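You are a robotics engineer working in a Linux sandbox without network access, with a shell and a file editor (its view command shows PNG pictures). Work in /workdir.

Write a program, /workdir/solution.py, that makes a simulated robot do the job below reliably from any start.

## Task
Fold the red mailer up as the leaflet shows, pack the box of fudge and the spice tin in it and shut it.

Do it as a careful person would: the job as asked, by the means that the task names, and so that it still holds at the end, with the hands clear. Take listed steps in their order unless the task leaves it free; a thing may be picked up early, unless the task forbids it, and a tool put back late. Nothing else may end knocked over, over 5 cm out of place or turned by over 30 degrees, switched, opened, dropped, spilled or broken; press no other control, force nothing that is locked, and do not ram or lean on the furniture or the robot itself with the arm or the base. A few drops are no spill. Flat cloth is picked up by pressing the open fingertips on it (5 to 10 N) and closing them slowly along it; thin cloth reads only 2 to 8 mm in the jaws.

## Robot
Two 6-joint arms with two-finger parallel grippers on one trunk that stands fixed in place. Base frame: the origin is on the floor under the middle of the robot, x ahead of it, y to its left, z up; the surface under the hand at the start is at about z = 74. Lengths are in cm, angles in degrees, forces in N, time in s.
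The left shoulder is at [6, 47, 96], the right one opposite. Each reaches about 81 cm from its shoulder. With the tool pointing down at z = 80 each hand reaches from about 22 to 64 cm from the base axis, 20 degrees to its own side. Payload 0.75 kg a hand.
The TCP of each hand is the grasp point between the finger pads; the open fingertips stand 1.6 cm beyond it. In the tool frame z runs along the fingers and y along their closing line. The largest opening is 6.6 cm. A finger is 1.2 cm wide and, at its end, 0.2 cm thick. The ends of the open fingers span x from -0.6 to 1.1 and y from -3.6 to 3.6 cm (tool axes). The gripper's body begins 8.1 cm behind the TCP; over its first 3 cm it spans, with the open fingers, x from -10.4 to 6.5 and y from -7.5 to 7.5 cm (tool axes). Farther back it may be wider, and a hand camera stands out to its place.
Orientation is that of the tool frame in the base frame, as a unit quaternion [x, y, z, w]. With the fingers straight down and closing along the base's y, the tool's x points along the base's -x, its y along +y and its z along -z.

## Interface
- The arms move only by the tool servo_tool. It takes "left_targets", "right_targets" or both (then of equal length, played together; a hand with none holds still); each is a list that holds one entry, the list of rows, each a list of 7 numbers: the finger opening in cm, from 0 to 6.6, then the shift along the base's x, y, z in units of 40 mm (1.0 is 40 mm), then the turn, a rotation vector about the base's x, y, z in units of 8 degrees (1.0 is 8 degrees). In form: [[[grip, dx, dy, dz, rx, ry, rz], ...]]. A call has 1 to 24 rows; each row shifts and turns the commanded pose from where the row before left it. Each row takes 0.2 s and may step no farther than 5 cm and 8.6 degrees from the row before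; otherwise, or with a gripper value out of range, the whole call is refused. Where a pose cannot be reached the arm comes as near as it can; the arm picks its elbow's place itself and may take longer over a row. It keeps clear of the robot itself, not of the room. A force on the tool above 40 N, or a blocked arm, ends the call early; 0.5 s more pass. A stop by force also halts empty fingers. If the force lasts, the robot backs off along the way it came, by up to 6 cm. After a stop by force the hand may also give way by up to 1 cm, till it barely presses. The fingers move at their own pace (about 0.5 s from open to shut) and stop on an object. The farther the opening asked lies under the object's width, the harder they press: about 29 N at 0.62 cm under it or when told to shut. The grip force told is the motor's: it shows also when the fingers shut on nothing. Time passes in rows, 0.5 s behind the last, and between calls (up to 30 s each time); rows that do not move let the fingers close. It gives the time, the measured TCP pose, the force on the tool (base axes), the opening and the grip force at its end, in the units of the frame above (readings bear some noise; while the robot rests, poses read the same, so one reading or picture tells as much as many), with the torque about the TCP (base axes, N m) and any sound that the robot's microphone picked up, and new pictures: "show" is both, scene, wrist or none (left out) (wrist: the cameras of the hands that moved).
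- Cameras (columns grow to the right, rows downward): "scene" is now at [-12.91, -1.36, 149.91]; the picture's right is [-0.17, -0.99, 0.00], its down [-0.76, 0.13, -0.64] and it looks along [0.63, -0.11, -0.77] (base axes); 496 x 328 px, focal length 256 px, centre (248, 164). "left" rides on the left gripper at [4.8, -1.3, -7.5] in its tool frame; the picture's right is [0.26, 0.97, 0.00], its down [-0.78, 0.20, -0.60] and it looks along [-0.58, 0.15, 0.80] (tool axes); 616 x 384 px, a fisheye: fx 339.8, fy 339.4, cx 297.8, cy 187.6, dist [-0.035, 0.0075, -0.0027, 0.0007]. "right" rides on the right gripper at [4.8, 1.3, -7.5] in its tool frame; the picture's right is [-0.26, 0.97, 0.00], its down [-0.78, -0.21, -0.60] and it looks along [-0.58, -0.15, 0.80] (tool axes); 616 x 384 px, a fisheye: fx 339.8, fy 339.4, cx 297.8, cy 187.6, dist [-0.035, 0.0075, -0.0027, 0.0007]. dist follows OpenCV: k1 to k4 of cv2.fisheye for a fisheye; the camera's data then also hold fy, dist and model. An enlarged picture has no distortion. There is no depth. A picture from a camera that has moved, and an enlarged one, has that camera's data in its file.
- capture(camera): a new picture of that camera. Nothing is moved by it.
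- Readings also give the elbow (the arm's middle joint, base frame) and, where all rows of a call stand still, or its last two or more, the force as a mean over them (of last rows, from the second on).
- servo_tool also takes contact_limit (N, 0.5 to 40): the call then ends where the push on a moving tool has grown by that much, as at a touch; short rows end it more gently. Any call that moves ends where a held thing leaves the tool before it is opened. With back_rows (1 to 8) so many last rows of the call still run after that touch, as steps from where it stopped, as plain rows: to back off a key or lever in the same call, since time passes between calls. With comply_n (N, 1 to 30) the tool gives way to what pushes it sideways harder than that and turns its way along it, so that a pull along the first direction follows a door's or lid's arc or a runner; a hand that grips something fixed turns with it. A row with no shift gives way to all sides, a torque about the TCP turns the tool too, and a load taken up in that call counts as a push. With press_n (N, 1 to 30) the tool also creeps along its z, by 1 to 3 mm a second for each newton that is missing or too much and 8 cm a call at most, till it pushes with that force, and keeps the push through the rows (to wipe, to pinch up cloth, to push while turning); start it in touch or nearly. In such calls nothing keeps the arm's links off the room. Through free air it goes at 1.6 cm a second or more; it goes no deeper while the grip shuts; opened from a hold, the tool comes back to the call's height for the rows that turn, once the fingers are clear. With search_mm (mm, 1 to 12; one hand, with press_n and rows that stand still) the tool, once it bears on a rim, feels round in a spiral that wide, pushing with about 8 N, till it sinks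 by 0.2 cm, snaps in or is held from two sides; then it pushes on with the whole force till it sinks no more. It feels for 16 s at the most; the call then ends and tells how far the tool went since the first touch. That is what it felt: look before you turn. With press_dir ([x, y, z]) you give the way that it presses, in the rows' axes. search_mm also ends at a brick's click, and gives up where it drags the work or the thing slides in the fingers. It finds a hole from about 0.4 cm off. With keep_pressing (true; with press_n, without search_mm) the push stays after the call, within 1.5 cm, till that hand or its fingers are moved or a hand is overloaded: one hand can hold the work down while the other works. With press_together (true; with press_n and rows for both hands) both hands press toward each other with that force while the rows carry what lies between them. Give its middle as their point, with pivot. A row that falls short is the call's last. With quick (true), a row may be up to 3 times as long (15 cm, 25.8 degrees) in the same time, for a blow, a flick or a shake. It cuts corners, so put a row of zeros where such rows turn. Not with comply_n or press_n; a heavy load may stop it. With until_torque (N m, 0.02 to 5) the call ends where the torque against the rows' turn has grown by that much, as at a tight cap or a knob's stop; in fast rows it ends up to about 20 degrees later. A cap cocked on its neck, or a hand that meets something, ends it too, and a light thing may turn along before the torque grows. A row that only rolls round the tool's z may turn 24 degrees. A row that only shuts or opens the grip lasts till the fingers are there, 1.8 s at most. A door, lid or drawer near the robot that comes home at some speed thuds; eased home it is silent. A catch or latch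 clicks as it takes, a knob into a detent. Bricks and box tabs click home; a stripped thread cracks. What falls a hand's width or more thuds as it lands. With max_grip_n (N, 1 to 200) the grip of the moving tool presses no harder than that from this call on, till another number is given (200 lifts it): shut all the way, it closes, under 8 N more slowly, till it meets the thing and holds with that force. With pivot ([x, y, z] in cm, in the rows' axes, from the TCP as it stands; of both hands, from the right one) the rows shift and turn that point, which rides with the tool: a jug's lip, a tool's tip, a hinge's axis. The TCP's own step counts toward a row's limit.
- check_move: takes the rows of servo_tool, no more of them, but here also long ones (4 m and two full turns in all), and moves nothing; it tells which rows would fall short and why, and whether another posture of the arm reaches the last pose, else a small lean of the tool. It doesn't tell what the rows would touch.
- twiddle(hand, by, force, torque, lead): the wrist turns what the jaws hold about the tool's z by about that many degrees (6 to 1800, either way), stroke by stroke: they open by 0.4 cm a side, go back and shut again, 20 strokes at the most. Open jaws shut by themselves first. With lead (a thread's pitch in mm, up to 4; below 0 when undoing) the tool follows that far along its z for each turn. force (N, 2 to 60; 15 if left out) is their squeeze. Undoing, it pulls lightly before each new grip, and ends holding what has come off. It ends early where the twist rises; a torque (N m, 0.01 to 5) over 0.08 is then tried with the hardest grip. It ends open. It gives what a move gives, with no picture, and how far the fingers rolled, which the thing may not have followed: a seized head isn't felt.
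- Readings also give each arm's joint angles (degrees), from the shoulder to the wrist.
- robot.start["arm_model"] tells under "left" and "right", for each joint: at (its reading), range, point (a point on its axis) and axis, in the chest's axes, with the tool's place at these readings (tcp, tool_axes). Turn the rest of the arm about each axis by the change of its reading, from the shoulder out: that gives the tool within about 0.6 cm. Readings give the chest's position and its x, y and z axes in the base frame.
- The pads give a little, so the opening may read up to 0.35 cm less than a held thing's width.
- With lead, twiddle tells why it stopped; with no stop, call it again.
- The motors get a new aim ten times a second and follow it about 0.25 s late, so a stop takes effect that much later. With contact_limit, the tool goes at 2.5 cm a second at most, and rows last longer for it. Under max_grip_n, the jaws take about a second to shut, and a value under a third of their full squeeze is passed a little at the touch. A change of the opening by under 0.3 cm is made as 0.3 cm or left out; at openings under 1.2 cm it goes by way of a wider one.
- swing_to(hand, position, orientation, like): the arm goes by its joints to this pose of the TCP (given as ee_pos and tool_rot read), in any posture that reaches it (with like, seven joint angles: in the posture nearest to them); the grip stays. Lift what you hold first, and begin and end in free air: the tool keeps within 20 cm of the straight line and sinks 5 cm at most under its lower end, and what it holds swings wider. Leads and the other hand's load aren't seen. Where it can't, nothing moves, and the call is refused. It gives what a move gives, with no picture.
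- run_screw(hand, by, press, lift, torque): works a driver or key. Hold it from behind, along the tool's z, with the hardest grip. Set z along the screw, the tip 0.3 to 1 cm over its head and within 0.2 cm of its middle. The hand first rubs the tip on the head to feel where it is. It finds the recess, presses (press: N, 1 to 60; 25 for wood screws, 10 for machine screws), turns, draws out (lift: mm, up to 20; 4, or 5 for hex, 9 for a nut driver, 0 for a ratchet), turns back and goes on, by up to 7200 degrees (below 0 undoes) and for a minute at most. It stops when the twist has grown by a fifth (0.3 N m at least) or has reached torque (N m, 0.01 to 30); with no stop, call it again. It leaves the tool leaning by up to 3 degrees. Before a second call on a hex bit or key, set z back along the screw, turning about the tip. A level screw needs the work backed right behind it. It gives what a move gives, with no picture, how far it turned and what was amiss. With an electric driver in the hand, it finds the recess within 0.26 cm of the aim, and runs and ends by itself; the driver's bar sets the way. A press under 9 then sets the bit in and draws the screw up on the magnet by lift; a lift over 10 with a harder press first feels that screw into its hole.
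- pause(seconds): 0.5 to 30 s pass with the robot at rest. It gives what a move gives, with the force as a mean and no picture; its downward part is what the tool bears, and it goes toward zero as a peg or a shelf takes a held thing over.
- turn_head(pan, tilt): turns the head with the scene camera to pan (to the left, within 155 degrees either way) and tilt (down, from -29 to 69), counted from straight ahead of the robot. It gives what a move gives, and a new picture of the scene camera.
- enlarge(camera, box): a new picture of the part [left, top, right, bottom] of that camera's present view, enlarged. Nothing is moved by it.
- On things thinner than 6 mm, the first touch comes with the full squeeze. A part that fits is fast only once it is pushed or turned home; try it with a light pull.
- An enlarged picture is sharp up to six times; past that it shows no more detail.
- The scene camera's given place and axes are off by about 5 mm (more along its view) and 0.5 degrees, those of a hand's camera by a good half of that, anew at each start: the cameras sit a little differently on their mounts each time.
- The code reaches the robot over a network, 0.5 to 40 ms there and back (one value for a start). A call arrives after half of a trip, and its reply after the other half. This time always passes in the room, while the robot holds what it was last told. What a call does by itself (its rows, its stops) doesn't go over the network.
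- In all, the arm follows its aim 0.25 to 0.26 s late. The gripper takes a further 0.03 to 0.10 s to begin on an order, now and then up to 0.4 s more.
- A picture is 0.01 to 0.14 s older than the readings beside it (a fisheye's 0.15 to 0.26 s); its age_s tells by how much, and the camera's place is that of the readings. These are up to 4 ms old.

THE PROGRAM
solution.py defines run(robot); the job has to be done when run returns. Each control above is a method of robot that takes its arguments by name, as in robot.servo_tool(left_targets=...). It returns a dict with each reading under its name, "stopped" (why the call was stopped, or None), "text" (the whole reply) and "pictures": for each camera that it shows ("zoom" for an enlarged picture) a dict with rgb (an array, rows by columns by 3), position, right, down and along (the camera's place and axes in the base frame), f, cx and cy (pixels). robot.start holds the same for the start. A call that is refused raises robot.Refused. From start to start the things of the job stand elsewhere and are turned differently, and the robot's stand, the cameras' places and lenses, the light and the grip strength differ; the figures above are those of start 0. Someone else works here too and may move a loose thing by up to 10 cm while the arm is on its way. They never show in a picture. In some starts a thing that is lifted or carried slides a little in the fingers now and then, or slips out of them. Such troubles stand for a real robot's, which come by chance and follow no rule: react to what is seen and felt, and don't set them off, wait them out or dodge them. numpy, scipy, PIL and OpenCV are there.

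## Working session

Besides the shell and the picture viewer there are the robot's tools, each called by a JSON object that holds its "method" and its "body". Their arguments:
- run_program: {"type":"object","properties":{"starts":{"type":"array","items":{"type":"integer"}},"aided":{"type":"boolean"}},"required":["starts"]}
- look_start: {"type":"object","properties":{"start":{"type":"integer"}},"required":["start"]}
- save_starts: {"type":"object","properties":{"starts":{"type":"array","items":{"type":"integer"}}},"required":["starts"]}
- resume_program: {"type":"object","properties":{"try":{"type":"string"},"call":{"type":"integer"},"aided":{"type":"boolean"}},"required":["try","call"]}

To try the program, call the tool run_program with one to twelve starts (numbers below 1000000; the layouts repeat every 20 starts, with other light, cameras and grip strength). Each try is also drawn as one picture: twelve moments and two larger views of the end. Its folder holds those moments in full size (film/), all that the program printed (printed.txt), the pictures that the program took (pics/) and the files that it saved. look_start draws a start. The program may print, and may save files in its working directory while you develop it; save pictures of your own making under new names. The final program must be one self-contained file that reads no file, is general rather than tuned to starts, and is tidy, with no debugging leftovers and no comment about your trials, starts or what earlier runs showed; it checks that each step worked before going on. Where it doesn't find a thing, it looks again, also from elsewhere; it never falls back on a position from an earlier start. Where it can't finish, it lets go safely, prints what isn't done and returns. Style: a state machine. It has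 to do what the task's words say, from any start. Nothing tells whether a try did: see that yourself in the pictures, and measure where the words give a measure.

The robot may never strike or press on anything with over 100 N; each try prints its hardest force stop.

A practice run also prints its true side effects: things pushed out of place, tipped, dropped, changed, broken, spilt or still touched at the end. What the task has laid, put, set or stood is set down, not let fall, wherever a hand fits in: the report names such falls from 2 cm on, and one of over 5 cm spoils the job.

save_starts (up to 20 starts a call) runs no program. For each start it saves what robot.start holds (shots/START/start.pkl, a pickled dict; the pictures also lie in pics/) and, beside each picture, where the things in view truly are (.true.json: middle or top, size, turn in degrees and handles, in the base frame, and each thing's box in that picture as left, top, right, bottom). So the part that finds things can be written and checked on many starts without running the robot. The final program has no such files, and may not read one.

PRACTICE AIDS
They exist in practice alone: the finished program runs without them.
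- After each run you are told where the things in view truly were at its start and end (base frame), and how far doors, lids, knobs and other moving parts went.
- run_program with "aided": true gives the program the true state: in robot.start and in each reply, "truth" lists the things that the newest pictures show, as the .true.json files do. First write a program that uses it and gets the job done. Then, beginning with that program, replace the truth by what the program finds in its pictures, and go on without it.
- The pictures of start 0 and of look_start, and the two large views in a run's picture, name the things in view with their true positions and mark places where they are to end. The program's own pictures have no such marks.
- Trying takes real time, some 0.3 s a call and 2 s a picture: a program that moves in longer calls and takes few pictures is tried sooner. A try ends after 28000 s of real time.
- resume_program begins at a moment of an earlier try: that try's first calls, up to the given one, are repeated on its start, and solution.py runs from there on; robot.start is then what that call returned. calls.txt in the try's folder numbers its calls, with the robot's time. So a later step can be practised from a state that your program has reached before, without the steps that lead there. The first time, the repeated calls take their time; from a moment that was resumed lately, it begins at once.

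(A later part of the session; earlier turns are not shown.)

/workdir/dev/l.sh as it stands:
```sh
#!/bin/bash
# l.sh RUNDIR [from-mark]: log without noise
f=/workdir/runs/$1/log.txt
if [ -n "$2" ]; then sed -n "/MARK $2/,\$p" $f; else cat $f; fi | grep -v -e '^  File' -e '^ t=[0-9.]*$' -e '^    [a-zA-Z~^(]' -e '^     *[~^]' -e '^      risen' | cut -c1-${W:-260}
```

View /tmp/top.png

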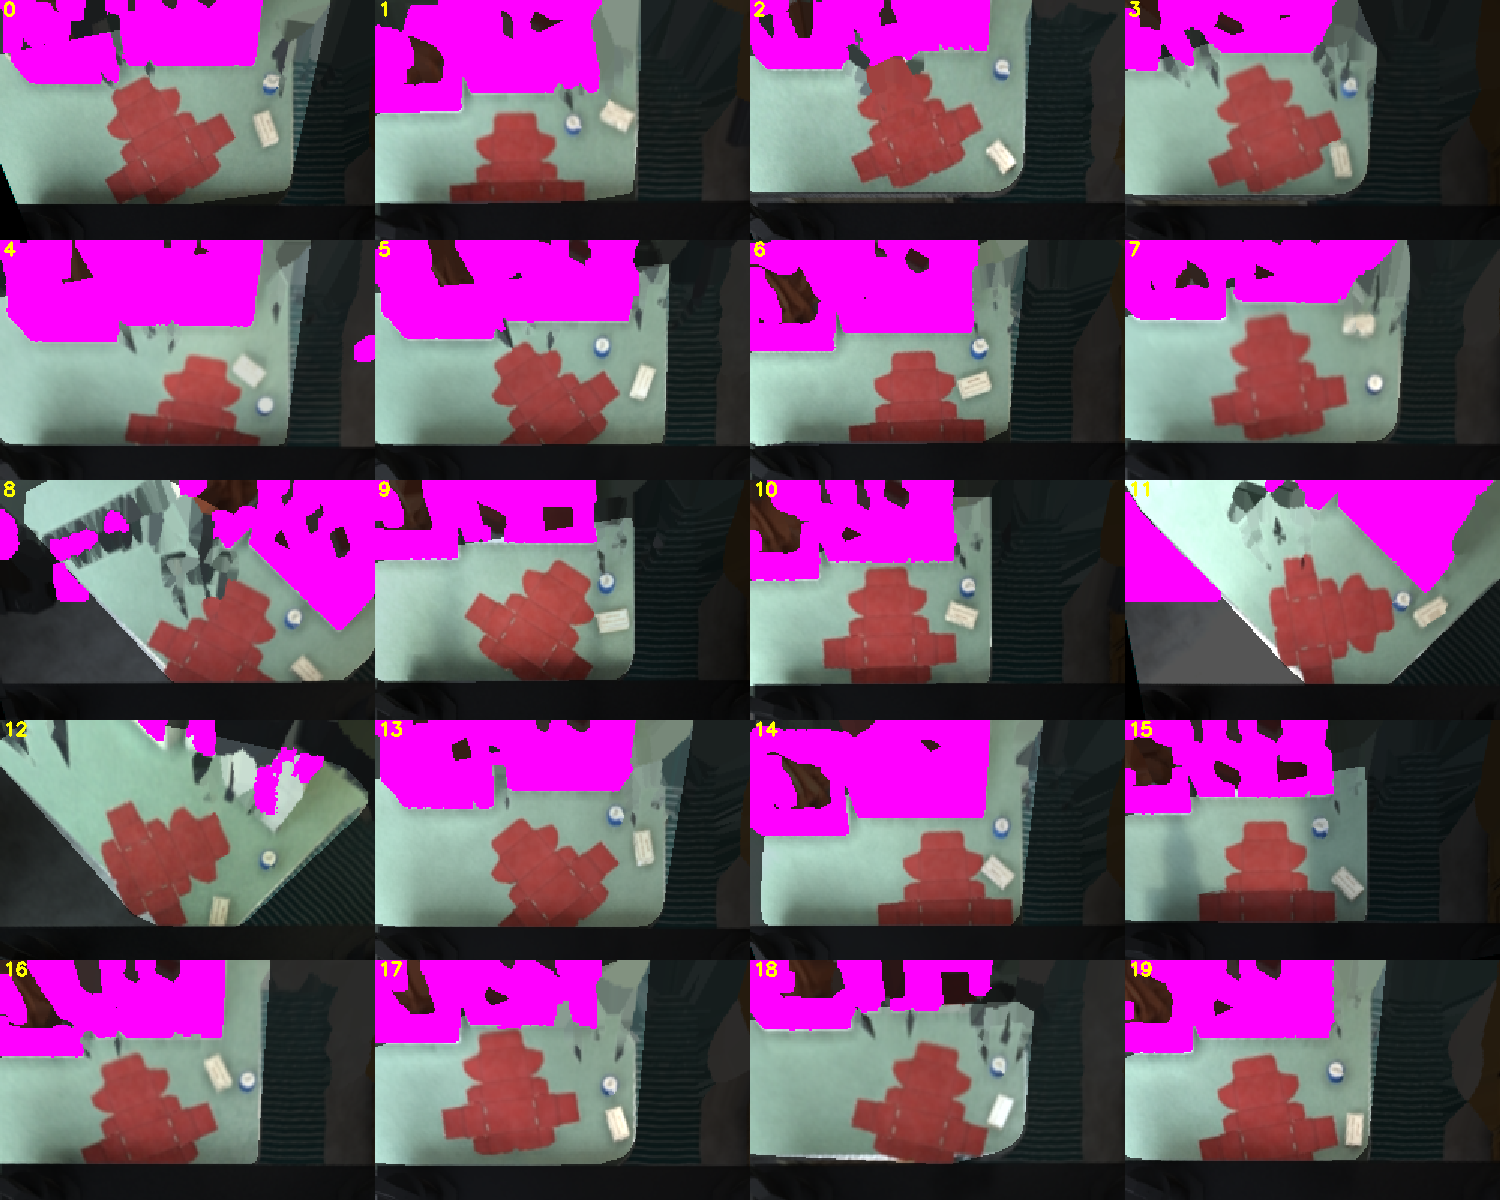

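```bash
cd /workdir && cat dev/feas2.py dev/feas3.py; dev/l.sh 036_start58 | cut -c1-230 | head -120
```

```text
import sys; sys.argv=sys.argv[:1]
exec(open('/workdir/dev/feas.py').read())
m=J.mailer
def crease(hand,fold,angle): return [(hand,p) for p in [moved(J.finger_at(fold,0,1.3),0.3*UP),moved(J.finger_at(fold,0,0.8),9*UP),J.finger_at(fold,40,0,0.3)]+[J.finger_at(fold,a,0,1.3) for a in (80,110,130,angle)]+[moved(J.finger_at(fold,85,1.2,1.3),5*UP)]]
for U in (3.5,4.5):
    FR=crease('right',Fold('front',(U,-5.4),(0,-1),6.5,(-1,0),(8,-9),OPEN,12.5),149)
    Y=(-35,-45,-55,-65,-75,-85,-95)
    if U==3.5: print('right pries'); show(FR,Y)
    res=[]
    for spot in ((U-1.5,4.3),(U-2.5,4.3)):
     for du in range(-35,1,5):
      for dv in range(-5,36,5):
        if not 15<np.hypot(du,dv)<36: continue
        for roll in range(0,360,15):
            cam=(cosd(roll),sind(roll)); R=J.frame((du,dv),(-cam[1],cam[0]),cam); p=tips_at(m.at(*spot,CARD),R)
            if hands_gap(p,FR[6][1])<0.5: continue
            low=hand_cloud(p); low=low[np.linalg.norm(low-p[0],axis=1)>7][:,2].min()-TABLE
            g=min(hands_gap(p,q) for _,q in FR)
            if g>0.5 and low>2:
                c=min(m.changed(angles={'front':a}).clearance([p]) for a in (120,149))
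                if c>0.7:
                    P=[('left',p),('left',moved(p,9*UP))]
                    res.append(([margins(P,*pl) for pl in ((31.5,8,-45),(33,4,-50),(35,6,-65),(38,4,-85))],spot,du,dv,roll,g,c))
    sc=lambda r: min(r[5]*2,min(min(j/4,pg) for j,pg in r[0][:3]))
    print(U)
    for r in sorted(res,key=sc,reverse=True)[:12]: print(r[1:5],np.round(r[5:],1),np.round(r[0],0).tolist())
import sys; sys.argv=sys.argv[:1]
exec(open('/workdir/dev/feas.py').read())
m=J.mailer
def crease(hand,fold,angle): return [(hand,p) for p in [moved(J.finger_at(fold,0,1.3),0.3*UP),moved(J.finger_at(fold,0,0.8),9*UP),J.finger_at(fold,45,0,0.3),moved(J.finger_at(fold,0,0.8),5*UP)]+[J.finger_at(fold,a,0,1.3) for a in (80,110,130,angle) if a<=angle and angle>80]+[moved(J.finger_at(fold,85,1.2,1.3),5*UP)]*(angle>80)]
def search(hand,spots,busy,places,shapes,top=6):
    res=[]
    for spot in spots:
     for du in range(-30,31,5):
      for dv in range(-20,31,5):
        if np.hypot(du,dv)>30: continue
        for roll in range(0,360,15):
            cam=(cosd(roll),sind(roll)); R=J.frame((du,dv),(-cam[1],cam[0]),cam); p=tips_at(m.at(*spot,CARD),R)
            P=[(hand,p),(hand,moved(p,9*UP))]
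            if min(margins(P[:1],*places[0])[0]/4,margins(P[:1],*places[0])[1])<1.5: continue
            low=hand_cloud(p); low=low[np.linalg.norm(low-p[0],axis=1)>7][:,2].min()-TABLE
            if low<3 or hands_gap(p,busy[-2][1])<1: continue
            g=min(hands_gap(p,q) for _,q in busy)
            if g>1:
                c=min(m.changed(angles=a).clearance([p]) for a in shapes)
                if c>0.7: res.append(([margins(P,*pl) for pl in places],spot,du,dv,roll,g,c))
    sc=lambda r: min(3,r[5]*1.5,r[6]*2,min(min(j/5,pg) for j,pg in r[0]))-0.02*np.hypot(r[2],r[3])
    for r in sorted(res,key=sc,reverse=True)[:top]: print(r[1:5],np.round(r[5:],1),np.round(r[0],0).tolist())
F=Fold('front',(3.5,-5.4),(0,-1),6.5,(-1,0),(8,-9),OPEN,12.5)
PL=((31,8,-45),(34,4,-55),(36,6,-65),(39,4,-85),(34,0,-45))
print('pry holder'); search('left',[(2.5,3.3)],crease('right',F,45),PL,[{'front':45}])
print('crease holder'); search('left',[(-4.0,3.3)],crease('right',F,149),PL,[{'front':a} for a in (90,120,149)])
PL=((28,6,-90),(31,4,-90),(33,6,-90),(28,8,-95))
for side,s in SIDES.items():
    print('ear',side); search(OTHER[HAND_OF[side]],[(s*u,v) for u,v in ((-2.9,0.7),(-4,2),(-2,3.5))],crease(HAND_OF[side],Fold('back ear '+side,(s*8.48,7.2),(s,0),4.97,(0,-1),(13*s,0),3.2,8),171),PL,[{'front':84,'front ear L':100,'front ear R':100,'back ear '+OTHER[side]:100}],8)
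calibrated [(array([ 0.21, -0.37,  0.17, -0.15, -0.64,  0.77]), array([-0.06, -0.11, -0.02])), (array([-0.14,  0.36, -0.34,  0.24,  0.58, -4.03]), array([0.04, 0.18, 0.02]))] 34.3355804420249 13.589528155095099 -103.17875805864796
sliding t=32.2 | l (36.96 25.11 0.40) e(0.00 0.00 0.00) F(0 6 9) g0.00 | r (36.80 -12.32 0.33) e(0.00 0.00 0.00) F(-2 4 12) g0.00 || M=(35.9, 7.7, 74.2, -93.0, 0)
sliding t=33.8 | l (36.87 24.33 0.36) e(0.00 0.00 0.00) F(1 4 10) g0.00 | r (37.11 -13.44 0.34) e(0.00 0.00 0.00) F(1 8 10) g0.00 || M=(35.9, 6.9, 74.2, -93.0, 0)
sliding t=35.0 | l (36.73 24.24 0.39) e(0.00 0.00 0.00) F(5 0 7) g0.00 | r (37.03 -13.54 0.35) e(0.00 0.00 0.00) F(5 8 8) g0.00 || M=(35.9, 6.8, 74.2, -93.0, 0)
slid t=42.2 | l (31.06 31.79 19.52) e(0.00 0.00 0.00) F(2 -2 1) g0.00 | r (31.30 -21.85 19.82) e(0.00 0.00 0.00) F(1 2 0) g0.00 || M=(35.8, 6.7, 74.2, -93.0, 0)
   look () -> 35.89 6.69 -92.5 moved 0.09 -0.01 0.5 n=[302] {} true [35.8, 6.7, 74.2] -93.0
sliding t=54.7 | l (37.27 24.78 0.39) e(0.00 0.00 0.00) F(-4 9 12) g0.00 | r (36.51 -13.11 0.33) e(0.00 0.00 0.00) F(-6 -3 12) g0.00 || M=(36.6, 6.0, 74.2, -92.0, 0)
sliding t=56.0 | l (37.26 24.49 0.39) e(0.00 0.00 0.00) F(2 6 11) g0.00 | r (37.06 -13.37 0.36) e(0.00 0.00 0.00) F(-2 1 9) g0.00 || M=(36.8, 5.8, 74.2, -91.0, 0)
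sliding t=57.2 | l (36.81 24.13 0.40) e(0.00 0.00 0.00) F(6 2 8) g0.00 | r (37.00 -13.50 0.34) e(0.00 0.00 0.00) F(1 2 2) g0.00 || M=(36.7, 5.7, 74.2, -91.0, 0)
sliding t=58.3 || M=(36.6, 5.7, 74.2, -91.0, 0)
slid t=65.6 | l (30.94 31.62 19.57) e(0.00 0.00 0.00) F(1 -2 -0) g0.00 | r (31.19 -21.77 19.81) e(0.00 0.00 0.00) F(3 2 -0) g0.00
   look () -> 36.72 5.62 -90.9 moved 0.12 -0.08 0.1 n=[292] {} true [36.6, 5.7, 74.2] -91.0
#### MARK placed t 66.7 call 42
   look () -> 36.88 5.94 -91.0 moved 0.16 0.32 -0.1 n=[241] {} true [36.8, 6.0, 74.1] -91.0
   look ('left',) -> 36.93 6.00 -91.0 moved 0.05 0.06 0.0 n=[201, 59] [-0.14 -0.19  0.2  -0.07  0.07 -0.15] {} true [36.8, 6.0, 74.1] -91.0
lifted t=95.5 | l (30.74 2.91 3.99) e(0.00 0.00 0.00) F(-12 6 1) g6.59 | r (40.95 1.30 0.41) e(0.89 -0.02 -0.05) F(4 -2 24) g0.00 || M=(38.2, 6.2, 74.1, -93.0, 0) | front 35.4
let go t=97.5 | l (26.50 3.30 3.40) e(0.00 0.00 0.00) F(1 -4 -1) g6.59 | front 13.1
   look ('left',) -> 38.30 6.13 -92.8 moved 1.38 0.14 -1.8 n=[169, 55] [ 0.02 -0.17  0.02 -0.05  0.02 -0.12] {} true [38.2, 6.2, 74.1] -93.0
lifted t=112.4 | l (32.97 9.25 4.74) e(0.00 0.00 0.00) F(-3 -1 -3) g6.59 || M=(38.3, 6.2, 74.1, -94.0, 0) | front 56.6
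led t=116.8 | l (40.48 8.60 3.94) e(-0.21 -0.27 0.60) F(-8 5 9) g6.59 | front 143.1 | front ear L -16.8 | front ear R -16.8
held t=147.3 | l (40.70 8.60 3.74) e(-0.00 -0.28 0.41) F(-5 3 8) g6.59 | front 146.5 | front ear L -27.9 | front ear R -27.9
front t=150.6 | l (34.13 9.08 10.03) e(0.00 0.00 0.00) F(0 1 -2) g6.59 | front 87.4 | front ear L -13.1 | front ear R -13.1
   look () -> 38.41 6.15 -93.7 moved 0.10 0.01 -0.9 n=[234] {} true [38.3, 6.2, 74.1] -94.0
#### MARK front t 151.8 call 98
{'L': (-1, 15), 'R': (-1, 15)}
wall held t=158.1 | l (33.20 12.16 3.13) e(0.09 0.06 -0.02) F(-2 2 3) g0.18 | front 85.0
   look () -> 38.25 6.01 -94.7 moved -0.15 -0.14 -1.0 n=[223] {} true [38.2, 6.0, 74.2] -95.0
sweep t=166.3 | r (31.17 -5.13 3.00) e(-0.19 0.03 -0.10) F(-5 -3 0) g5.01 || M=(38.5, 6.2, 74.2, -93.0, 0) | front ear R 45.6
sweep t=168.8 | r (32.75 -0.74 3.08) e(0.12 -0.09 -0.10) F(-2 -5 1) g5.02 | front ear R 123.2
sweep t=170.2 | r (32.56 0.80 3.10) e(0.20 -0.09 -0.05) F(-2 -5 0) g1.98 || M=(38.3, 6.1, 74.2, -95.0, 0) | front ear R 158.7
pinched t=171.9 | r (32.50 0.89 3.11) e(0.05 0.02 -0.05) F(-3 -5 1) g0.62 || M=(38.4, 6.2, 74.2, -94.0, 0) | front ear R 172.0
   look () -> 38.54 6.20 -93.5 moved 0.28 0.20 1.2 n=[203] {} true [38.5, 6.2, 74.2] -94.0
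sweep t=181.3 | l (33.22 18.37 3.07) e(-0.08 0.15 -0.04) F(-3 3 1) g4.99 | r (32.78 0.91 3.14) e(0.32 0.03 -0.02) F(-0 -3 1) g0.62 || M=(38.8, 6.1, 74.2, -95.0, 0) | front ear L 41.2
sweep t=183.9 | l (34.01 13.86 3.14) e(0.10 0.28 -0.04) F(-1 4 -0) g4.99 || M=(38.7, 6.2, 74.2, -94.0, 0) | front ear L 121.9
sweep t=185.3 | l (33.46 12.44 3.13) e(0.04 0.33 -0.02) F(-1 3 2) g2.05 | r (32.59 1.01 3.11) e(0.13 0.14 -0.05) F(-1 -3 2) g0.62 || M=(38.4, 6.4, 74.2, -92.0, 0) | front ear L 159.5
pinched t=187.0 | l (33.56 12.37 3.14) e(0.04 0.27 -0.02) F(-3 4 2) g0.61 || M=(38.5, 6.3, 74.2, -93.0, 0) | front ear L 172.0
   look () -> 38.55 6.30 -93.1 moved 0.01 0.10 0.4 n=[207] {} true [38.5, 6.3, 74.2] -93.0
carried t=189.8 | l (29.39 10.75 3.08) e(0.22 0.23 -0.07) F(3 -2 -1) g0.59 | r (28.94 -0.67 3.13) e(0.23 0.07 -0.03) F(2 3 -2) g0.62 || M=(34.6, 4.9, 74.2, -91.0, 0)
front ear R t=192.7 | l (29.21 10.71 3.11) e(0.04 0.19 -0.04) F(1 -2 -2) g0.59 | r (31.20 -0.49 9.76) e(0.00 0.00 0.00) F(1 -0 -2) g6.59 || M=(34.3, 4.7, 74.2, -92.0, 0) | front ear R 103.5
front ear L t=195.6 | l (31.15 10.69 9.99) e(0.00 0.00 0.00) F(-2 0 -2) g6.59 | r (31.26 -0.44 9.94) e(0.05 0.05 0.18) F(1 1 -0) g6.59 || M=(34.0, 4.2, 74.2, -90.0, 0) | front 84.0 | front ear L 101.9
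   look () -> 34.02 4.15 -90.1 moved -0.48 -0.85 -0.1 n=[171] {} true [34.0, 4.2, 74.2] -90.0
#### MARK front ears t 196.7 call 141
   look () -> 33.47 4.17 -89.0 moved -0.56 0.02 1.1 n=[235] {} true [33.4, 4.2, 74.1] -89.0
   look ('right',) -> 33.46 4.15 -88.9 moved -0.01 -0.02 0.0 n=[205, 77] [-0.   -0.03  0.05 -0.03 -0.1  -0.21] {} true [33.4, 4.2, 74.1] -89.0
lifted t=233.3 | l (36.46 7.90 0.54) e(0.05 -0.01 -0.01) F(-3 5 23) g0.00 | r (41.15 -5.64 4.39) e(0.00 0.00 0.00) F(-3 -7 5) g3.26 || M=(33.5, 4.2, 74.1, -89.0, 0) | back ear R 52.2 | front 87.9
let go t=235.0 | r (41.14 -9.32 4.23) e(0.00 0.00 0.00) F(4 4 -2) g3.20 | back ear R 22.3
   look ('right',) -> 33.51 4.12 -88.6 moved 0.05 -0.03 0.4 n=[211, 101] [ 0.06  0.02  0.24  0.13 -0.2  -0.16] {} true [33.5, 4.2, 74.1] -89.0
lifted t=243.6 | r (41.14 -4.99 3.11) e(0.00 0.00 0.00) F(-2 -4 -0) g3.22 | back ear R 54.8
led t=248.8 | r (40.88 0.85 1.44) e(0.09 -0.13 0.23) F(-4 -6 3) g3.22 | back ear R 172.0
held t=252.3
back ear R t=255.8 | r (41.04 -3.88 9.91) e(0.00 0.00 0.00) F(-0 -1 -2) g3.20 | back ear R 99.8
   look () -> 33.53 4.12 -88.6 moved 0.02 -0.00 -0.1 n=[199] {} true [33.5, 4.2, 74.1] -89.0
#### MARK ear R t 256.9 call 191
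   look () -> 33.80 4.92 -88.7 moved 0.27 0.80 -0.1 n=[226] {} true [33.7, 5.0, 74.1] -89.0
   look ('left',) -> 33.81 4.91 -88.7 moved 0.01 -0.01 -0.0 n=[193, 61] [ 0.02  0.33 -0.19 -0.01 -0.04  0.05] {} true [33.7, 5.0, 74.1] -89.0
lifted t=301.3 | l (40.93 15.76 3.66) e(0.00 0.00 0.00) F(-1 7 1) g3.30 | r (34.79 2.24 0.78) e(0.01 -0.00 -0.00) F(-2 -4 22) g0.00 || M=(33.8, 5.0, 74.1, -89.0, 0) | back ear L 39.4
let go t=302.8 | l (40.58 18.76 3.52) e(0.00 0.00 0.00) F(4 -3 -3) g3.20 | back ear L 14.7
   look ('left',) -> 33.83 4.95 -88.9 moved 0.02 0.04 -0.2 n=[195, 69] [ 0.03  0.07  0.07  0.04 -0.03  0.04] {} true [33.8, 5.0, 74.1] -89.0
lifted t=317.7 | l (40.74 13.42 3.08) e(0.00 0.00 0.00) F(-1 3 -1) g3.22 | back ear L 66.9
led t=322.9 | l (41.00 8.38 1.37) e(0.02 -0.01 0.15) F(-3 3 2) g3.22 | back ear L 171.9
held t=326.4
back ear L t=329.9 | l (40.82 13.18 10.12) e(0.00 0.00 0.00) F(-1 -0 -2) g3.20 | back ear L 99.6
   look () -> 33.86 4.95 -88.9 moved 0.03 0.01 0.0 n=[187] {} true [33.8, 5.0, 74.1] -89.0
#### MARK ear L t 331.0 call 249
   look () -> 33.47 4.29 -88.7 moved -0.39 -0.66 0.2 n=[194] {} true [33.4, 4.3, 74.2] -89.0
ears pinched t=351.8 | l (40.61 12.80 3.20) e(0.13 -0.13 -0.14) F(4 -5 -0) g0.18 | r (40.91 -4.19 2.93) e(0.05 -0.15 -0.41) F(4 6 -0) g0.18 || M=(33.5, 4.1, 74.2, -89.0, 0) | back ear L 89.7 | back ear R 90.4
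back wall t=355.3 | l (38.33 12.77 3.67) e(0.14 -0.11 -0.11) F(3 -2 0) g0.18 | r (38.69 -4.28 3.50) e(0.11 -0.19 -0.28) F(2 3 -2) g0.18 || M=(33.2, 4.0, 74.2, -89.0, 0) | back 36.3
   look () -> 33.32 4.00 -89.2 moved -0.15 -0.29 -0.6 n=[145] {'back': 36.9} true [33.2, 4.0, 74.2] -89.0
ears pinched t=366.0 | l (39.42 12.63 4.17) e(0.11 0.07 -0.37) F(4 -4 0) g0.18 | r (38.62 -4.27 3.76) e(0.04 -0.18 -0.02) F(1 1 1) g0.18 || M=(33.1, 4.0, 74.3, -89.0, 2) | back 34.7
back wall t=380.8 | l (35.57 12.39 3.13) e(0.12 -0.10 -0.14) F(1 -0 3) g0.18 | r (32.52 -7.82 13.22) e(-0.05 -0.08 0.03) F(1 2 -1) g2.69 || M=(32.2, 3.7, 74.2, -91.0, 0) | back 90.0 | back ear L 90.7
   look () -> 32.36 3.68 -90.3 moved -0.97 -0.32 -1.1 n=[125] {'back': 89.8} true [32.2, 3.7, 74.2] -91.0
straddling t=386.3 | r (33.90 -4.72 0.93) e(0.00 0.00 0.00) F(-0 2 1) g1.20 || M=(32.2, 3.7, 74.1, -90.0, 0) | front ear R 95.6
clamped t=390.6 | r (33.98 -4.42 0.79) e(0.00 0.00 0.00) F(-8 -8 18) g0.19 || M=(32.3, 3.7, 74.1, -90.0, 0) | front 87.2 | front ear R 89.0
#### MARK back t 391.7 call 286
released t=394.9 | l (35.76 12.32 13.88) e(0.00 0.00 0.00) F(-0 0 -2) g2.38 || M=(32.3, 3.8, 74.2, -90.0, 0)
   look () -> 32.42 3.69 -90.1 moved 0.07 0.01 0.2 n=[112] {} true [32.3, 3.8, 74.2] -90.0
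   look ('left',) -> 32.41 3.78 -90.0 moved -0.01 0.09 0.1 n=[164, 20] [-0.16 -0.02 -0.03  0.    0.02 -0.01] {} true [32.3, 3.8, 74.2] -90.0
lifted t=414.1 | l (31.77 21.30 5.09) e(0.00 0.00 0.00) F(0 3 -0) g4.62 | r (34.17 -4.44 0.78) e(0.19 -0.01 -0.00) F(-4 -4 19) g0.18 || M=(32.3, 3.7, 74.1, -89.0, 0) | back 90.8 | inner L 39.2 | top L 14.5
let go t=416.1 | l (31.87 25.46 5.34) e(0.00 0.00 0.00) F(2 -2 -1) g4.58 || M=(32.3, 3.7, 74.2, -89.0, 0) | inner L 15.3 | outer L -0.8 | top L 0.3
   look ('left',) -> 32.39 3.69 -89.1 moved -0.02 -0.09 0.9 n=[166, 26] [ 0.09 -0.07 -0.13  0.01 -0.01 -0.05] {} true [32.3, 3.7, 74.2] -89.0
lifted t=429.3 | l (31.44 21.15 4.02) e(0.00 0.00 0.00) F(-0 2 -2) g4.61 | r (34.29 -4.34 0.76) e(0.30 0.08 -0.02) F(-3 -2 19) g0.19 || M=(32.3, 3.8, 74.2, -89.0, 0) | inner L 35.4 | outer L 4.4 | top L 11.2
raised t=431.9 | l (31.70 18.33 8.42) e(-0.07 0.29 -0.05) F(1 2 -2) g4.61 || M=(32.3, 3.8, 74.3, -89.0, 1) | inner L 33.9 | outer L 26.0 | outer R 1.2
raised t=434.6 | l (31.59 13.66 10.72) e(-0.04 0.19 0.06) F(-2 4 1) g4.61 || M=(32.3, 3.8, 74.2, -89.0, 0) | inner L 32.9 | outer L 57.0
raised t=437.6 | l (31.75 8.69 10.22) e(0.03 0.15 0.15) F(-1 4 2) g4.30 || M=(32.3, 3.8, 74.1, -89.0, 0) | inner L 29.0 | outer L 90.4 | top L 9.5
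top t=439.6 | l (31.92 7.63 8.45) e(0.14 -0.09 0.35) F(1 -1 5) g1.89 || M=(32.4, 3.8, 74.1, -89.0, 0) | back ear L 93.6 | inner L 49.9 | outer L 86.9 | top L 31.6
top t=441.3 | l (31.86 7.60 6.09) e(0.05 -0.06 0.18) F(1 0 3) g1.18 | inner L 77.0 | outer L 90.5 | top L 32.6
top t=443.1 | l (31.83 8.35 3.99) e(0.03 -0.08 0.22) F(1 -0 3) g1.17 | front ear L 97.1 | inner L 106.2 | outer L 88.8 | top L 31.9
held t=453.6 | l (31.81 8.54 3.76) e(0.03 0.11 -0.01) F(0 -1 2) g1.17 | front ear L 91.0 | inner L 110.9 | outer L 87.0 | top L 30.0
side raised t=457.6 | l (31.57 14.47 16.08) e(0.00 0.00 0.00) F(1 -0 -2) g4.61 || M=(32.4, 3.9, 74.2, -89.0, 0) | inner L 65.4 | top L 15.8
   look () -> 32.60 3.80 -89.1 moved 0.21 0.11 -0.0 n=[90] {} true [32.4, 3.9, 74.2] -89.0
#### MARK side L t 458.8 call 348
upright t=467.1 | l (32.28 12.04 6.79) e(0.12 -0.09 0.08) F(-1 2 2) g6.59 | r (34.37 -4.19 0.78) e(0.38 0.23 -0.01) F(-2 -2 18) g0.19 | back ear L 91.7 | front ear L 87.6 | inner L 80.2 | outer L 75.0 | top L 19.0
closed in t=468.9 | l (32.36 10.93 6.31) e(0.25 0.04 0.15) F(-3 6 3) g4.26 || M=(32.4, 3.9, 74.1, -89.0, 0) | front ear L 91.5 | inner L 77.5 | outer L 90.4 | top L 18.2
down t=471.3 | l (32.43 11.04 4.76) e(0.33 0.11 0.24) F(-2 6 4) g4.02 || M=(32.5, 3.9, 74.1, -89.0, 0) | back ear L 92.8 | front ear L 92.5 | inner L 97.6 | top L 22.8
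down t=472.9 | l (32.44 11.35 3.65) e(0.39 0.12 0.34) F(-2 6 5) g3.38 | back ear L 93.5 | inner L 113.8 | top L 26.7
   [servo_tool t=474.6 rows=4] l tips=[32.41 11.75 77.06] F=[-0.3  0.4  2.7] g=2.46 
      >> stopped in row 4 (left hand): the held thing left the tool; the commanded pose is now the measured one
down t=475.5 | l (32.44 11.68 3.08) e(0.42 0.07 0.43) F(-1 8 2) g2.53 || M=(32.5, 3.9, 74.2, -89.0, 0) | inner L 127.4
   [servo_tool t=477.3 rows=3] l tips=[32.45 12.03 76.93] F=[-0.2  1.3  0.7] g=1.86 
      >> stopped in row 3 (left hand): the held thing left the tool; the commanded pose is now the measured one
down t=478.2 | l (32.46 11.99 2.92) e(0.47 0.01 0.84) F(-1 9 6) g1.90 || M=(32.5, 3.9, 74.1, -89.0, 0) | back ear L 90.0 | front ear L 90.0 | inner L 130.6 | top L 32.5
deep t=479.6 | l (32.55 12.15 2.48) e(0.55 -0.10 1.27) F(-2 7 14) g1.63 | inner L 128.3 | top L 40.1
rolled t=481.5 | l (32.57 12.54 2.16) e(0.57 0.28 0.95) F(-2 9 13) g0.82 | inner L 121.5 | top L 57.9
opened t=483.4 | l (32.31 12.22 1.76) e(0.32 -0.03 0.55) F(-1 1 2) g3.52 || M=(32.5, 3.9, 74.2, -89.0, 0) | inner L 117.8 | outer L 89.4 | top L 43.3
#### MARK roll L t 484.5 call 373
   [servo_tool t=486.3 rows=2] l tips=[32.29 12.18 75.89] F=[-1.7  1.8  0.2] g=1.54 
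      >> stopped in row 2 (left hand): the held thing left the tool; the commanded pose is now the measured one
held t=490.9 | l (32.55 12.51 1.21) e(0.00 0.00 0.00) F(-6 11 20) g0.82 | r (34.47 -4.27 0.76) e(0.48 0.15 -0.03) F(-2 -3 20) g0.19 || M=(32.6, 3.9, 74.1, -89.0, 0) | inner L 120.4 | outer L 90.4 | top L 59.1
released t=494.4 | l (32.69 12.00 1.19) e(0.13 -0.48 -0.02) F(-5 9 18) g0.82 | r (34.20 -4.50 12.42) e(0.00 0.00 0.00) F(-0 -1 -3) g2.38 || M=(32.7, 3.3, 74.2, -90.0, 0) | inner L 119.5 | top L 60.1
   look () -> 32.87 3.40 -89.9 moved 0.27 -0.40 -0.8 n=[91] {} true [32.7, 3.3, 74.2] -90.0
   look ('right',) -> 33.00 3.36 -89.7 moved 0.13 -0.05 0.2 n=[132, 30] [ 0.01  0.1  -0.39 -0.06 -0.03 -0.03] {} true [32.7, 3.3, 74.2] -90.0
lifted t=513.3 | l (32.82 11.85 1.20) e(0.26 -0.62 -0.01) F(-3 7 18) g0.82 | r (32.63 -14.25 4.56) e(0.00 0.00 0.00) F(-2 -4 -0) g4.64 || M=(32.7, 3.2, 74.1, -90.0, 0) | back 90.1 | inner R 34.9 | outer R -0.0 | top R 14.3
let go t=515.2 | r (32.79 -18.06 4.86) e(0.00 0.00 0.00) F(2 3 -2) g4.59 || M=(32.8, 3.2, 74.2, -90.0, 1) | inner L 118.7 | inner R 13.2 | outer R -1.0 | top L 61.0 | top R 0.3
   look ('right',) -> 33.02 3.27 -89.8 moved 0.02 -0.08 -0.1 n=[122, 23] [ 0.15 -0.05  0.08  0.   -0.02  0.01] {} true [32.8, 3.2, 74.3] -90.0
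lifted t=529.2 | l (32.89 11.73 1.18) e(0.33 -0.74 -0.03) F(-2 5 19) g0.82 | r (32.52 -13.95 4.26) e(0.00 0.00 0.00) F(-1 -3 -2) g4.62 || M=(32.9, 3.1, 74.2, -90.0, 0) | inner R 33.4 | outer R 5.0 | top R 12.4
raised t=531.8 | r (32.84 -11.22 8.39) e(0.14 -0.12 -0.08) F(-0 -2 -2) g4.61 || M=(33.0, 3.0, 74.4, -89.0, 2) | inner L 118.0 | inner R 32.7 | outer R 24.7 | top L 61.7
raised t=534.5 | r (32.63 -6.52 10.70) e(0.17 0.01 0.04) F(-2 -4 0) g4.61 || M=(33.0, 3.0, 74.3, -89.0, 1) | inner R 28.2 | outer R 58.9 | top R 10.1
raised t=537.5 | r (32.64 -1.63 10.15) e(0.20 -0.02 0.09) F(-3 -6 2) g4.34 | front ear R 90.7 | inner R 29.1 | outer R 90.4 | top L 61.0 | top R 12.5
top t=539.4 | l (32.94 11.62 1.15) e(0.38 -0.84 -0.07) F(-1 4 18) g0.83 | r (32.74 -0.43 8.54) e(0.22 0.35 0.45) F(1 2 4) g1.92 || M=(33.0, 3.0, 74.1, -89.0, 0) | back ear R 91.3 | front ear R 91.5 | inner R 35.2 | outer R 86.8 | 
top t=541.2 | r (32.73 -0.37 6.26) e(0.21 0.33 0.34) F(2 1 3) g1.22 | back 89.1 | inner R 34.3 | outer R 88.8 | top R 72.8
```

```bash
cd /workdir && W=250 dev/l.sh 044_start58 | tail -42; W=250 dev/l.sh 040_start58 | head -60
```

```text
gripped t=671.1 | r (54.09 -12.70 0.30) e(-0.09 -0.05 0.01) F(4 4 1) g5.49 || tin=(54.0, -12.7, 75.0, 64.0, 0)
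   in hand (0.27 -0.00 0.95) -> ('(0.38 0.14 0.92)', '(0.5 -0.1 0.0)')
   look ('right',) -> 32.64 1.49 -90.6 moved 0.04 0.04 -0.0 n=[187, 20] [-0.23 -0.3  -0.25 -0.08  0.02  0.  ] {'lid': 0.1, 'back': 89.5} true [32.6, 1.5, 74.1] -91.0
   in hand (0.38 0.14 0.92) -> ('(0.41 0.16 0.91)', '(0.4 0.2 -0.0)')
over the box t=690.3 | r (33.08 -1.97 8.26) e(0.06 0.01 0.05) F(-2 -5 -1) g5.49 || tin=(32.8, -1.8, 82.8, 3.0, 10)
lowered t=694.4 | r (33.11 -1.27 1.35) e(0.09 0.12 0.24) F(-4 -5 10) g5.47 || dge=(32.9, 5.5, 75.2, 179.0, 0) || tin=(32.9, -1.1, 75.9, 3.0, 10) || M=(32.6, 1.7, 74.1, -91.0, 0)
set down t=696.1 || tin=(32.9, -1.0, 75.9, 3.0, 10) || M=(32.7, 1.7, 74.1, -91.0, 0)
released t=697.7 | r (33.12 -1.14 1.44) e(0.01 0.06 0.08) F(-2 -6 4) g6.24 || dge=(32.9, 5.9, 75.2, 179.0, 0) || tin=(32.9, -1.1, 75.2, 4.0, 0) || M=(32.7, 1.8, 74.1, -91.0, 0)
packed t=700.2 | r (32.07 -0.12 9.37) e(0.00 0.00 0.00) F(-0 -1 -2) g6.29
   look () -> 32.65 1.79 -90.7 moved 0.01 0.30 -0.1 n=[251] {'lid': -0.2, 'back': 89.6} true [32.7, 1.8, 74.1] -91.0
in t=711.0 | r (31.13 -21.58 19.95) e(0.00 0.00 0.00) F(2 3 1) g6.29
#### MARK tin t 712.1 call 556
lid held t=724.4 | l (38.23 7.59 12.95) e(0.01 -0.08 0.01) F(-3 2 2) g0.18 | r (31.03 -21.71 19.99) e(-0.11 -0.14 0.04) F(2 1 -0) g6.29 || dge=(33.0, 5.9, 75.2, 178.0, 0) || tin=(32.9, -1.1, 75.2, 3.0, 0)
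   look () -> 32.73 1.79 -91.0 moved 0.08 0.00 -0.3 n=[232] {'lid': -1.1, 'back': 89.7} true [32.7, 1.8, 74.1] -91.0
wing pinched t=740.8 | l (38.37 7.53 12.95) e(0.15 -0.14 0.01) F(-0 2 3) g0.18 | r (38.09 -3.30 12.80) e(0.16 -0.15 -0.13) F(2 -1 1) g0.59 || dge=(33.2, 5.9, 75.3, 178.0, 0) || tin=(33.1, -1.1, 75.3, 3.0, 0) || M=(32.8, 1.8, 74.2, -92.0, 0) | wing R 
lid left t=743.9 | l (38.45 17.29 12.89) e(0.00 0.00 0.00) F(3 -1 -3) g3.98 | r (37.99 -3.22 12.85) e(0.06 -0.07 -0.08) F(1 2 -0) g0.58 || dge=(33.2, 6.0, 75.3, 177.0, 0) || tin=(32.9, -1.0, 75.3, 2.0, 0) || M=(32.8, 1.9, 74.2, -93.0, 0) | front ear 
   look () -> 32.72 1.92 -92.4 moved -0.01 0.13 -1.4 n=[259] {'lid': -1.1, 'back': 89.7} true [32.8, 1.9, 74.2] -93.0
wing pinched t=752.8 | l (38.26 6.60 12.92) e(0.14 0.06 -0.02) F(4 -0 -2) g1.07 || dge=(33.5, 6.1, 75.3, 175.0, 0) || tin=(33.0, -0.9, 75.3, 0.0, 0) || M=(32.9, 2.0, 74.2, -94.0, 0) | wing L 165.2
lid left t=756.1 | l (38.28 16.38 12.90) e(0.00 0.00 0.00) F(2 -1 -2) g4.99 | r (37.92 -3.25 12.97) e(-0.01 -0.10 0.03) F(0 0 -0) g0.58 | wing L 88.0
   look () -> 32.88 2.06 -94.1 moved 0.16 0.14 -1.7 n=[235] {'lid': 0.4, 'back': 88.6} true [32.9, 2.0, 74.2] -94.0
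#### MARK wings t 757.2 call 581
flap t=769.6 | l (38.98 1.47 21.20) e(0.61 0.30 -0.47) F(8 -6 1) g5.90 | r (37.38 -2.90 13.09) e(-0.53 0.26 0.15) F(-4 2 -2) g0.59 || dge=(33.1, 6.3, 75.4, 177.0, 1) || tin=(32.8, -0.7, 75.4, 2.0, 1) || M=(32.7, 2.2, 74.3, -92.0, 1) | flap 21.5 | lid
flap t=771.0 | l (38.10 1.57 20.69) e(0.84 0.32 0.09) F(8 -4 2) g6.53 | r (37.25 -2.86 13.08) e(-0.65 0.30 0.14) F(-3 2 -3) g0.61 || dge=(32.9, 6.3, 75.4, 177.0, 1) || tin=(32.7, -0.7, 75.4, 2.0, 1) || M=(32.5, 2.2, 74.3, -92.0, 1) | flap 35.7 | lid 
flap t=773.1 | l (37.05 1.28 17.66) e(0.18 0.02 0.45) F(1 1 6) g6.18 | r (37.69 -3.19 13.02) e(-0.23 -0.04 0.09) F(-0 -0 -3) g0.59 || dge=(33.2, 5.9, 75.3, 177.0, 1) || tin=(32.8, -1.1, 75.4, 2.0, 1) || M=(32.7, 1.7, 74.3, -92.0, 1) | flap 86.9
flap t=774.5 | l (36.92 1.10 16.32) e(0.06 -0.15 0.54) F(2 -0 5) g3.70 | r (37.93 -3.30 13.04) e(0.00 -0.15 0.11) F(-1 -1 -4) g0.58 || dge=(33.4, 5.9, 75.3, 176.0, 1) || tin=(32.9, -1.1, 75.4, 0.0, 1) || M=(32.9, 1.7, 74.3, -93.0, 1) | flap 112.9 | l
lid left t=778.0 | l (36.76 1.10 16.12) e(-0.09 -0.16 0.34) F(-1 1 4) g3.71 | r (36.71 -12.89 13.03) e(0.00 0.00 0.00) F(2 2 -2) g5.02 || dge=(33.6, 5.9, 75.2, 177.0, 0) || tin=(33.2, -1.1, 75.2, 2.0, 0) || M=(33.3, 1.8, 74.1, -92.0, 0) | flap 110.1 
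   look () -> 33.25 1.73 -91.4 moved 0.37 -0.32 2.7 n=[233] {'lid': 3.2, 'back': 89.2} true [33.3, 1.8, 74.1] -92.0
wall top held t=787.5 | l (36.64 1.10 15.90) e(-0.21 -0.16 0.13) F(-1 1 3) g3.71 | r (31.56 -6.54 7.19) e(0.00 0.00 0.00) F(-4 -8 19) g0.56 || dge=(33.8, 6.1, 75.2, 177.0, 0) || tin=(33.4, -1.0, 75.2, 2.0, 0) || M=(33.4, 1.9, 74.1, -92.0, 0) | back e
#### MARK flap t 788.6 call 603
lowering t=790.5 | l (33.30 1.19 13.92) e(0.25 -0.03 0.52) F(3 -1 3) g3.78 || M=(33.4, 2.0, 74.1, -92.0, 0) | back 90.9 | flap 112.7 | lid 24.7
lowering t=792.8 | l (31.28 1.07 10.55) e(-0.24 -0.20 0.04) F(-2 1 3) g4.45 || tin=(33.4, -0.9, 75.2, 2.0, 0) | flap 108.6 | lid 50.6
lowering t=794.6 | l (31.52 0.93 8.64) e(-0.00 -0.32 0.48) F(-2 -1 7) g5.41 | flap 111.6 | lid 61.0
shutting t=796.2 | l (30.52 1.23 8.31) e(0.66 -0.07 0.33) F(2 2 2) g6.59 || dge=(33.7, 6.2, 75.2, 177.0, 0) | flap 104.6 | lid 68.1
shutting t=797.7 | l (28.89 1.30 7.59) e(0.46 -0.03 0.36) F(-0 3 3) g6.59 | flap 93.2 | lid 86.3 | wing L 89.0
tucked t=798.9 | l (28.88 1.34 10.11) e(0.00 0.00 0.00) F(-1 -1 -1) g6.59
   look () -> 33.39 1.95 -91.2 moved 0.14 0.22 0.2 n=[183] {'lid': 83.7} true [33.4, 2.0, 74.1] -92.0
on lid t=814.8 | l (29.90 2.01 7.03) e(0.07 -0.09 0.23) F(0 -0 3) g0.00 | r (30.85 -21.87 19.76) e(-0.02 -0.05 0.07) F(1 1 -0) g0.56 | flap 91.0 | front ear R 89.9 | lid 88.6
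pressed t=834.6 | l (29.91 2.02 6.54) e(-0.01 0.00 0.00) F(1 2 12) g0.00 | r (30.85 -21.95 19.93) e(-0.03 -0.14 0.24) F(1 2 0) g0.56 | flap 88.1 | lid 91.5
shut t=835.7 | l (29.57 2.28 9.08) e(0.00 0.00 0.00) F(-0 -1 -2) g0.00
   look () -> 33.34 1.93 -91.4 moved -0.05 -0.02 -0.2 n=[201] {'lid': 108.0} true [33.4, 2.0, 74.1] -92.0
end t=859.9 | l (30.82 32.05 19.91) e(-0.19 0.31 0.01) F(1 -1 -0) g0.00 | r (31.17 -21.33 19.38) e(0.09 0.18 0.03) F(0 -0 0) g0.56 | back ear R 89.9 | outer R 89.7
#### MARK shut t 860.9 call 636
begin t=576.1 | l (32.97 11.01 0.73) e(0.00 0.00 0.00) F(0 4 18) g0.82 | r (33.24 -5.41 1.44) e(0.00 0.00 0.00) F(-2 -2 0) g2.45 || dge=(47.1, -17.2, 74.9, -16.0, 0) || tin=(53.7, -12.4, 74.9, 63.0, 0) || M=(33.1, 2.3, 74.5, -89.0, 2) | back 90.1 | b
L off t=582.1 | l (32.15 11.48 8.59) e(0.00 0.00 0.00) F(-0 0 -2) g2.42 | r (33.28 -5.33 1.43) e(0.03 0.08 -0.01) F(-0 -2 1) g1.15 || M=(32.9, 2.6, 74.1, -89.0, 0)
up t=583.4 | r (33.22 -5.26 2.07) e(-0.05 0.06 -0.13) F(0 0 -2) g1.46
squeezed t=585.8 | l (32.17 11.42 8.73) e(0.02 -0.06 0.14) F(0 -0 -2) g2.42 | r (33.26 -5.21 2.21) e(-0.01 0.11 0.01) F(1 2 0) g0.90 || M=(32.9, 2.8, 74.2, -89.0, 0) | inner R 109.9 | top L 86.5 | top R 70.1
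   [servo_tool t=588.7 rows=12] r tips=[33.45 -5.04 74.67] F=[1.1 2.  9.2] g=0.91 
      >> heard: click, click
dragged t=588.7 | l (32.20 11.37 8.85) e(0.05 -0.10 0.26) F(1 -1 -2) g2.42 | r (33.45 -5.04 0.67) e(0.00 0.00 0.00) F(1 2 9) g0.91 || M=(33.0, 3.0, 74.6, -89.0, 3) | front 89.3 | inner R 99.9 | top R 80.4
free t=592.2 | r (32.17 -7.15 6.94) e(0.00 0.00 0.00) F(0 -1 -2) g2.37 || M=(32.6, 1.5, 74.1, -90.0, 0) | inner R 98.5
   look () -> 32.03 1.45 -89.6 moved -1.37 -1.52 -0.1 n=[193] {'lid': 4.2, 'back': 85.1} true [32.6, 1.5, 74.1] -90.0
box t=603.1 | l (30.97 31.75 19.70) e(0.00 0.00 0.00) F(3 -1 -0) g2.42 | r (30.83 -21.45 19.86) e(0.00 0.00 0.00) F(2 3 0) g2.37
#### MARK tabs t 604.2 call 471
box of fudge (array([ 47.38, -17.16,  74.95]), np.float64(164.14743602914047)) [47.1, -17.2, 74.9]
spice tin (array([ 54.58, -12.57,  74.95]), np.float64(0.00507968114223265)) [53.7, -12.4, 74.9]
plan right 164.14743602914047 13.0
Traceback (most recent call last):
AttributeError: 'NoneType' object has no attribute 'goods'
```

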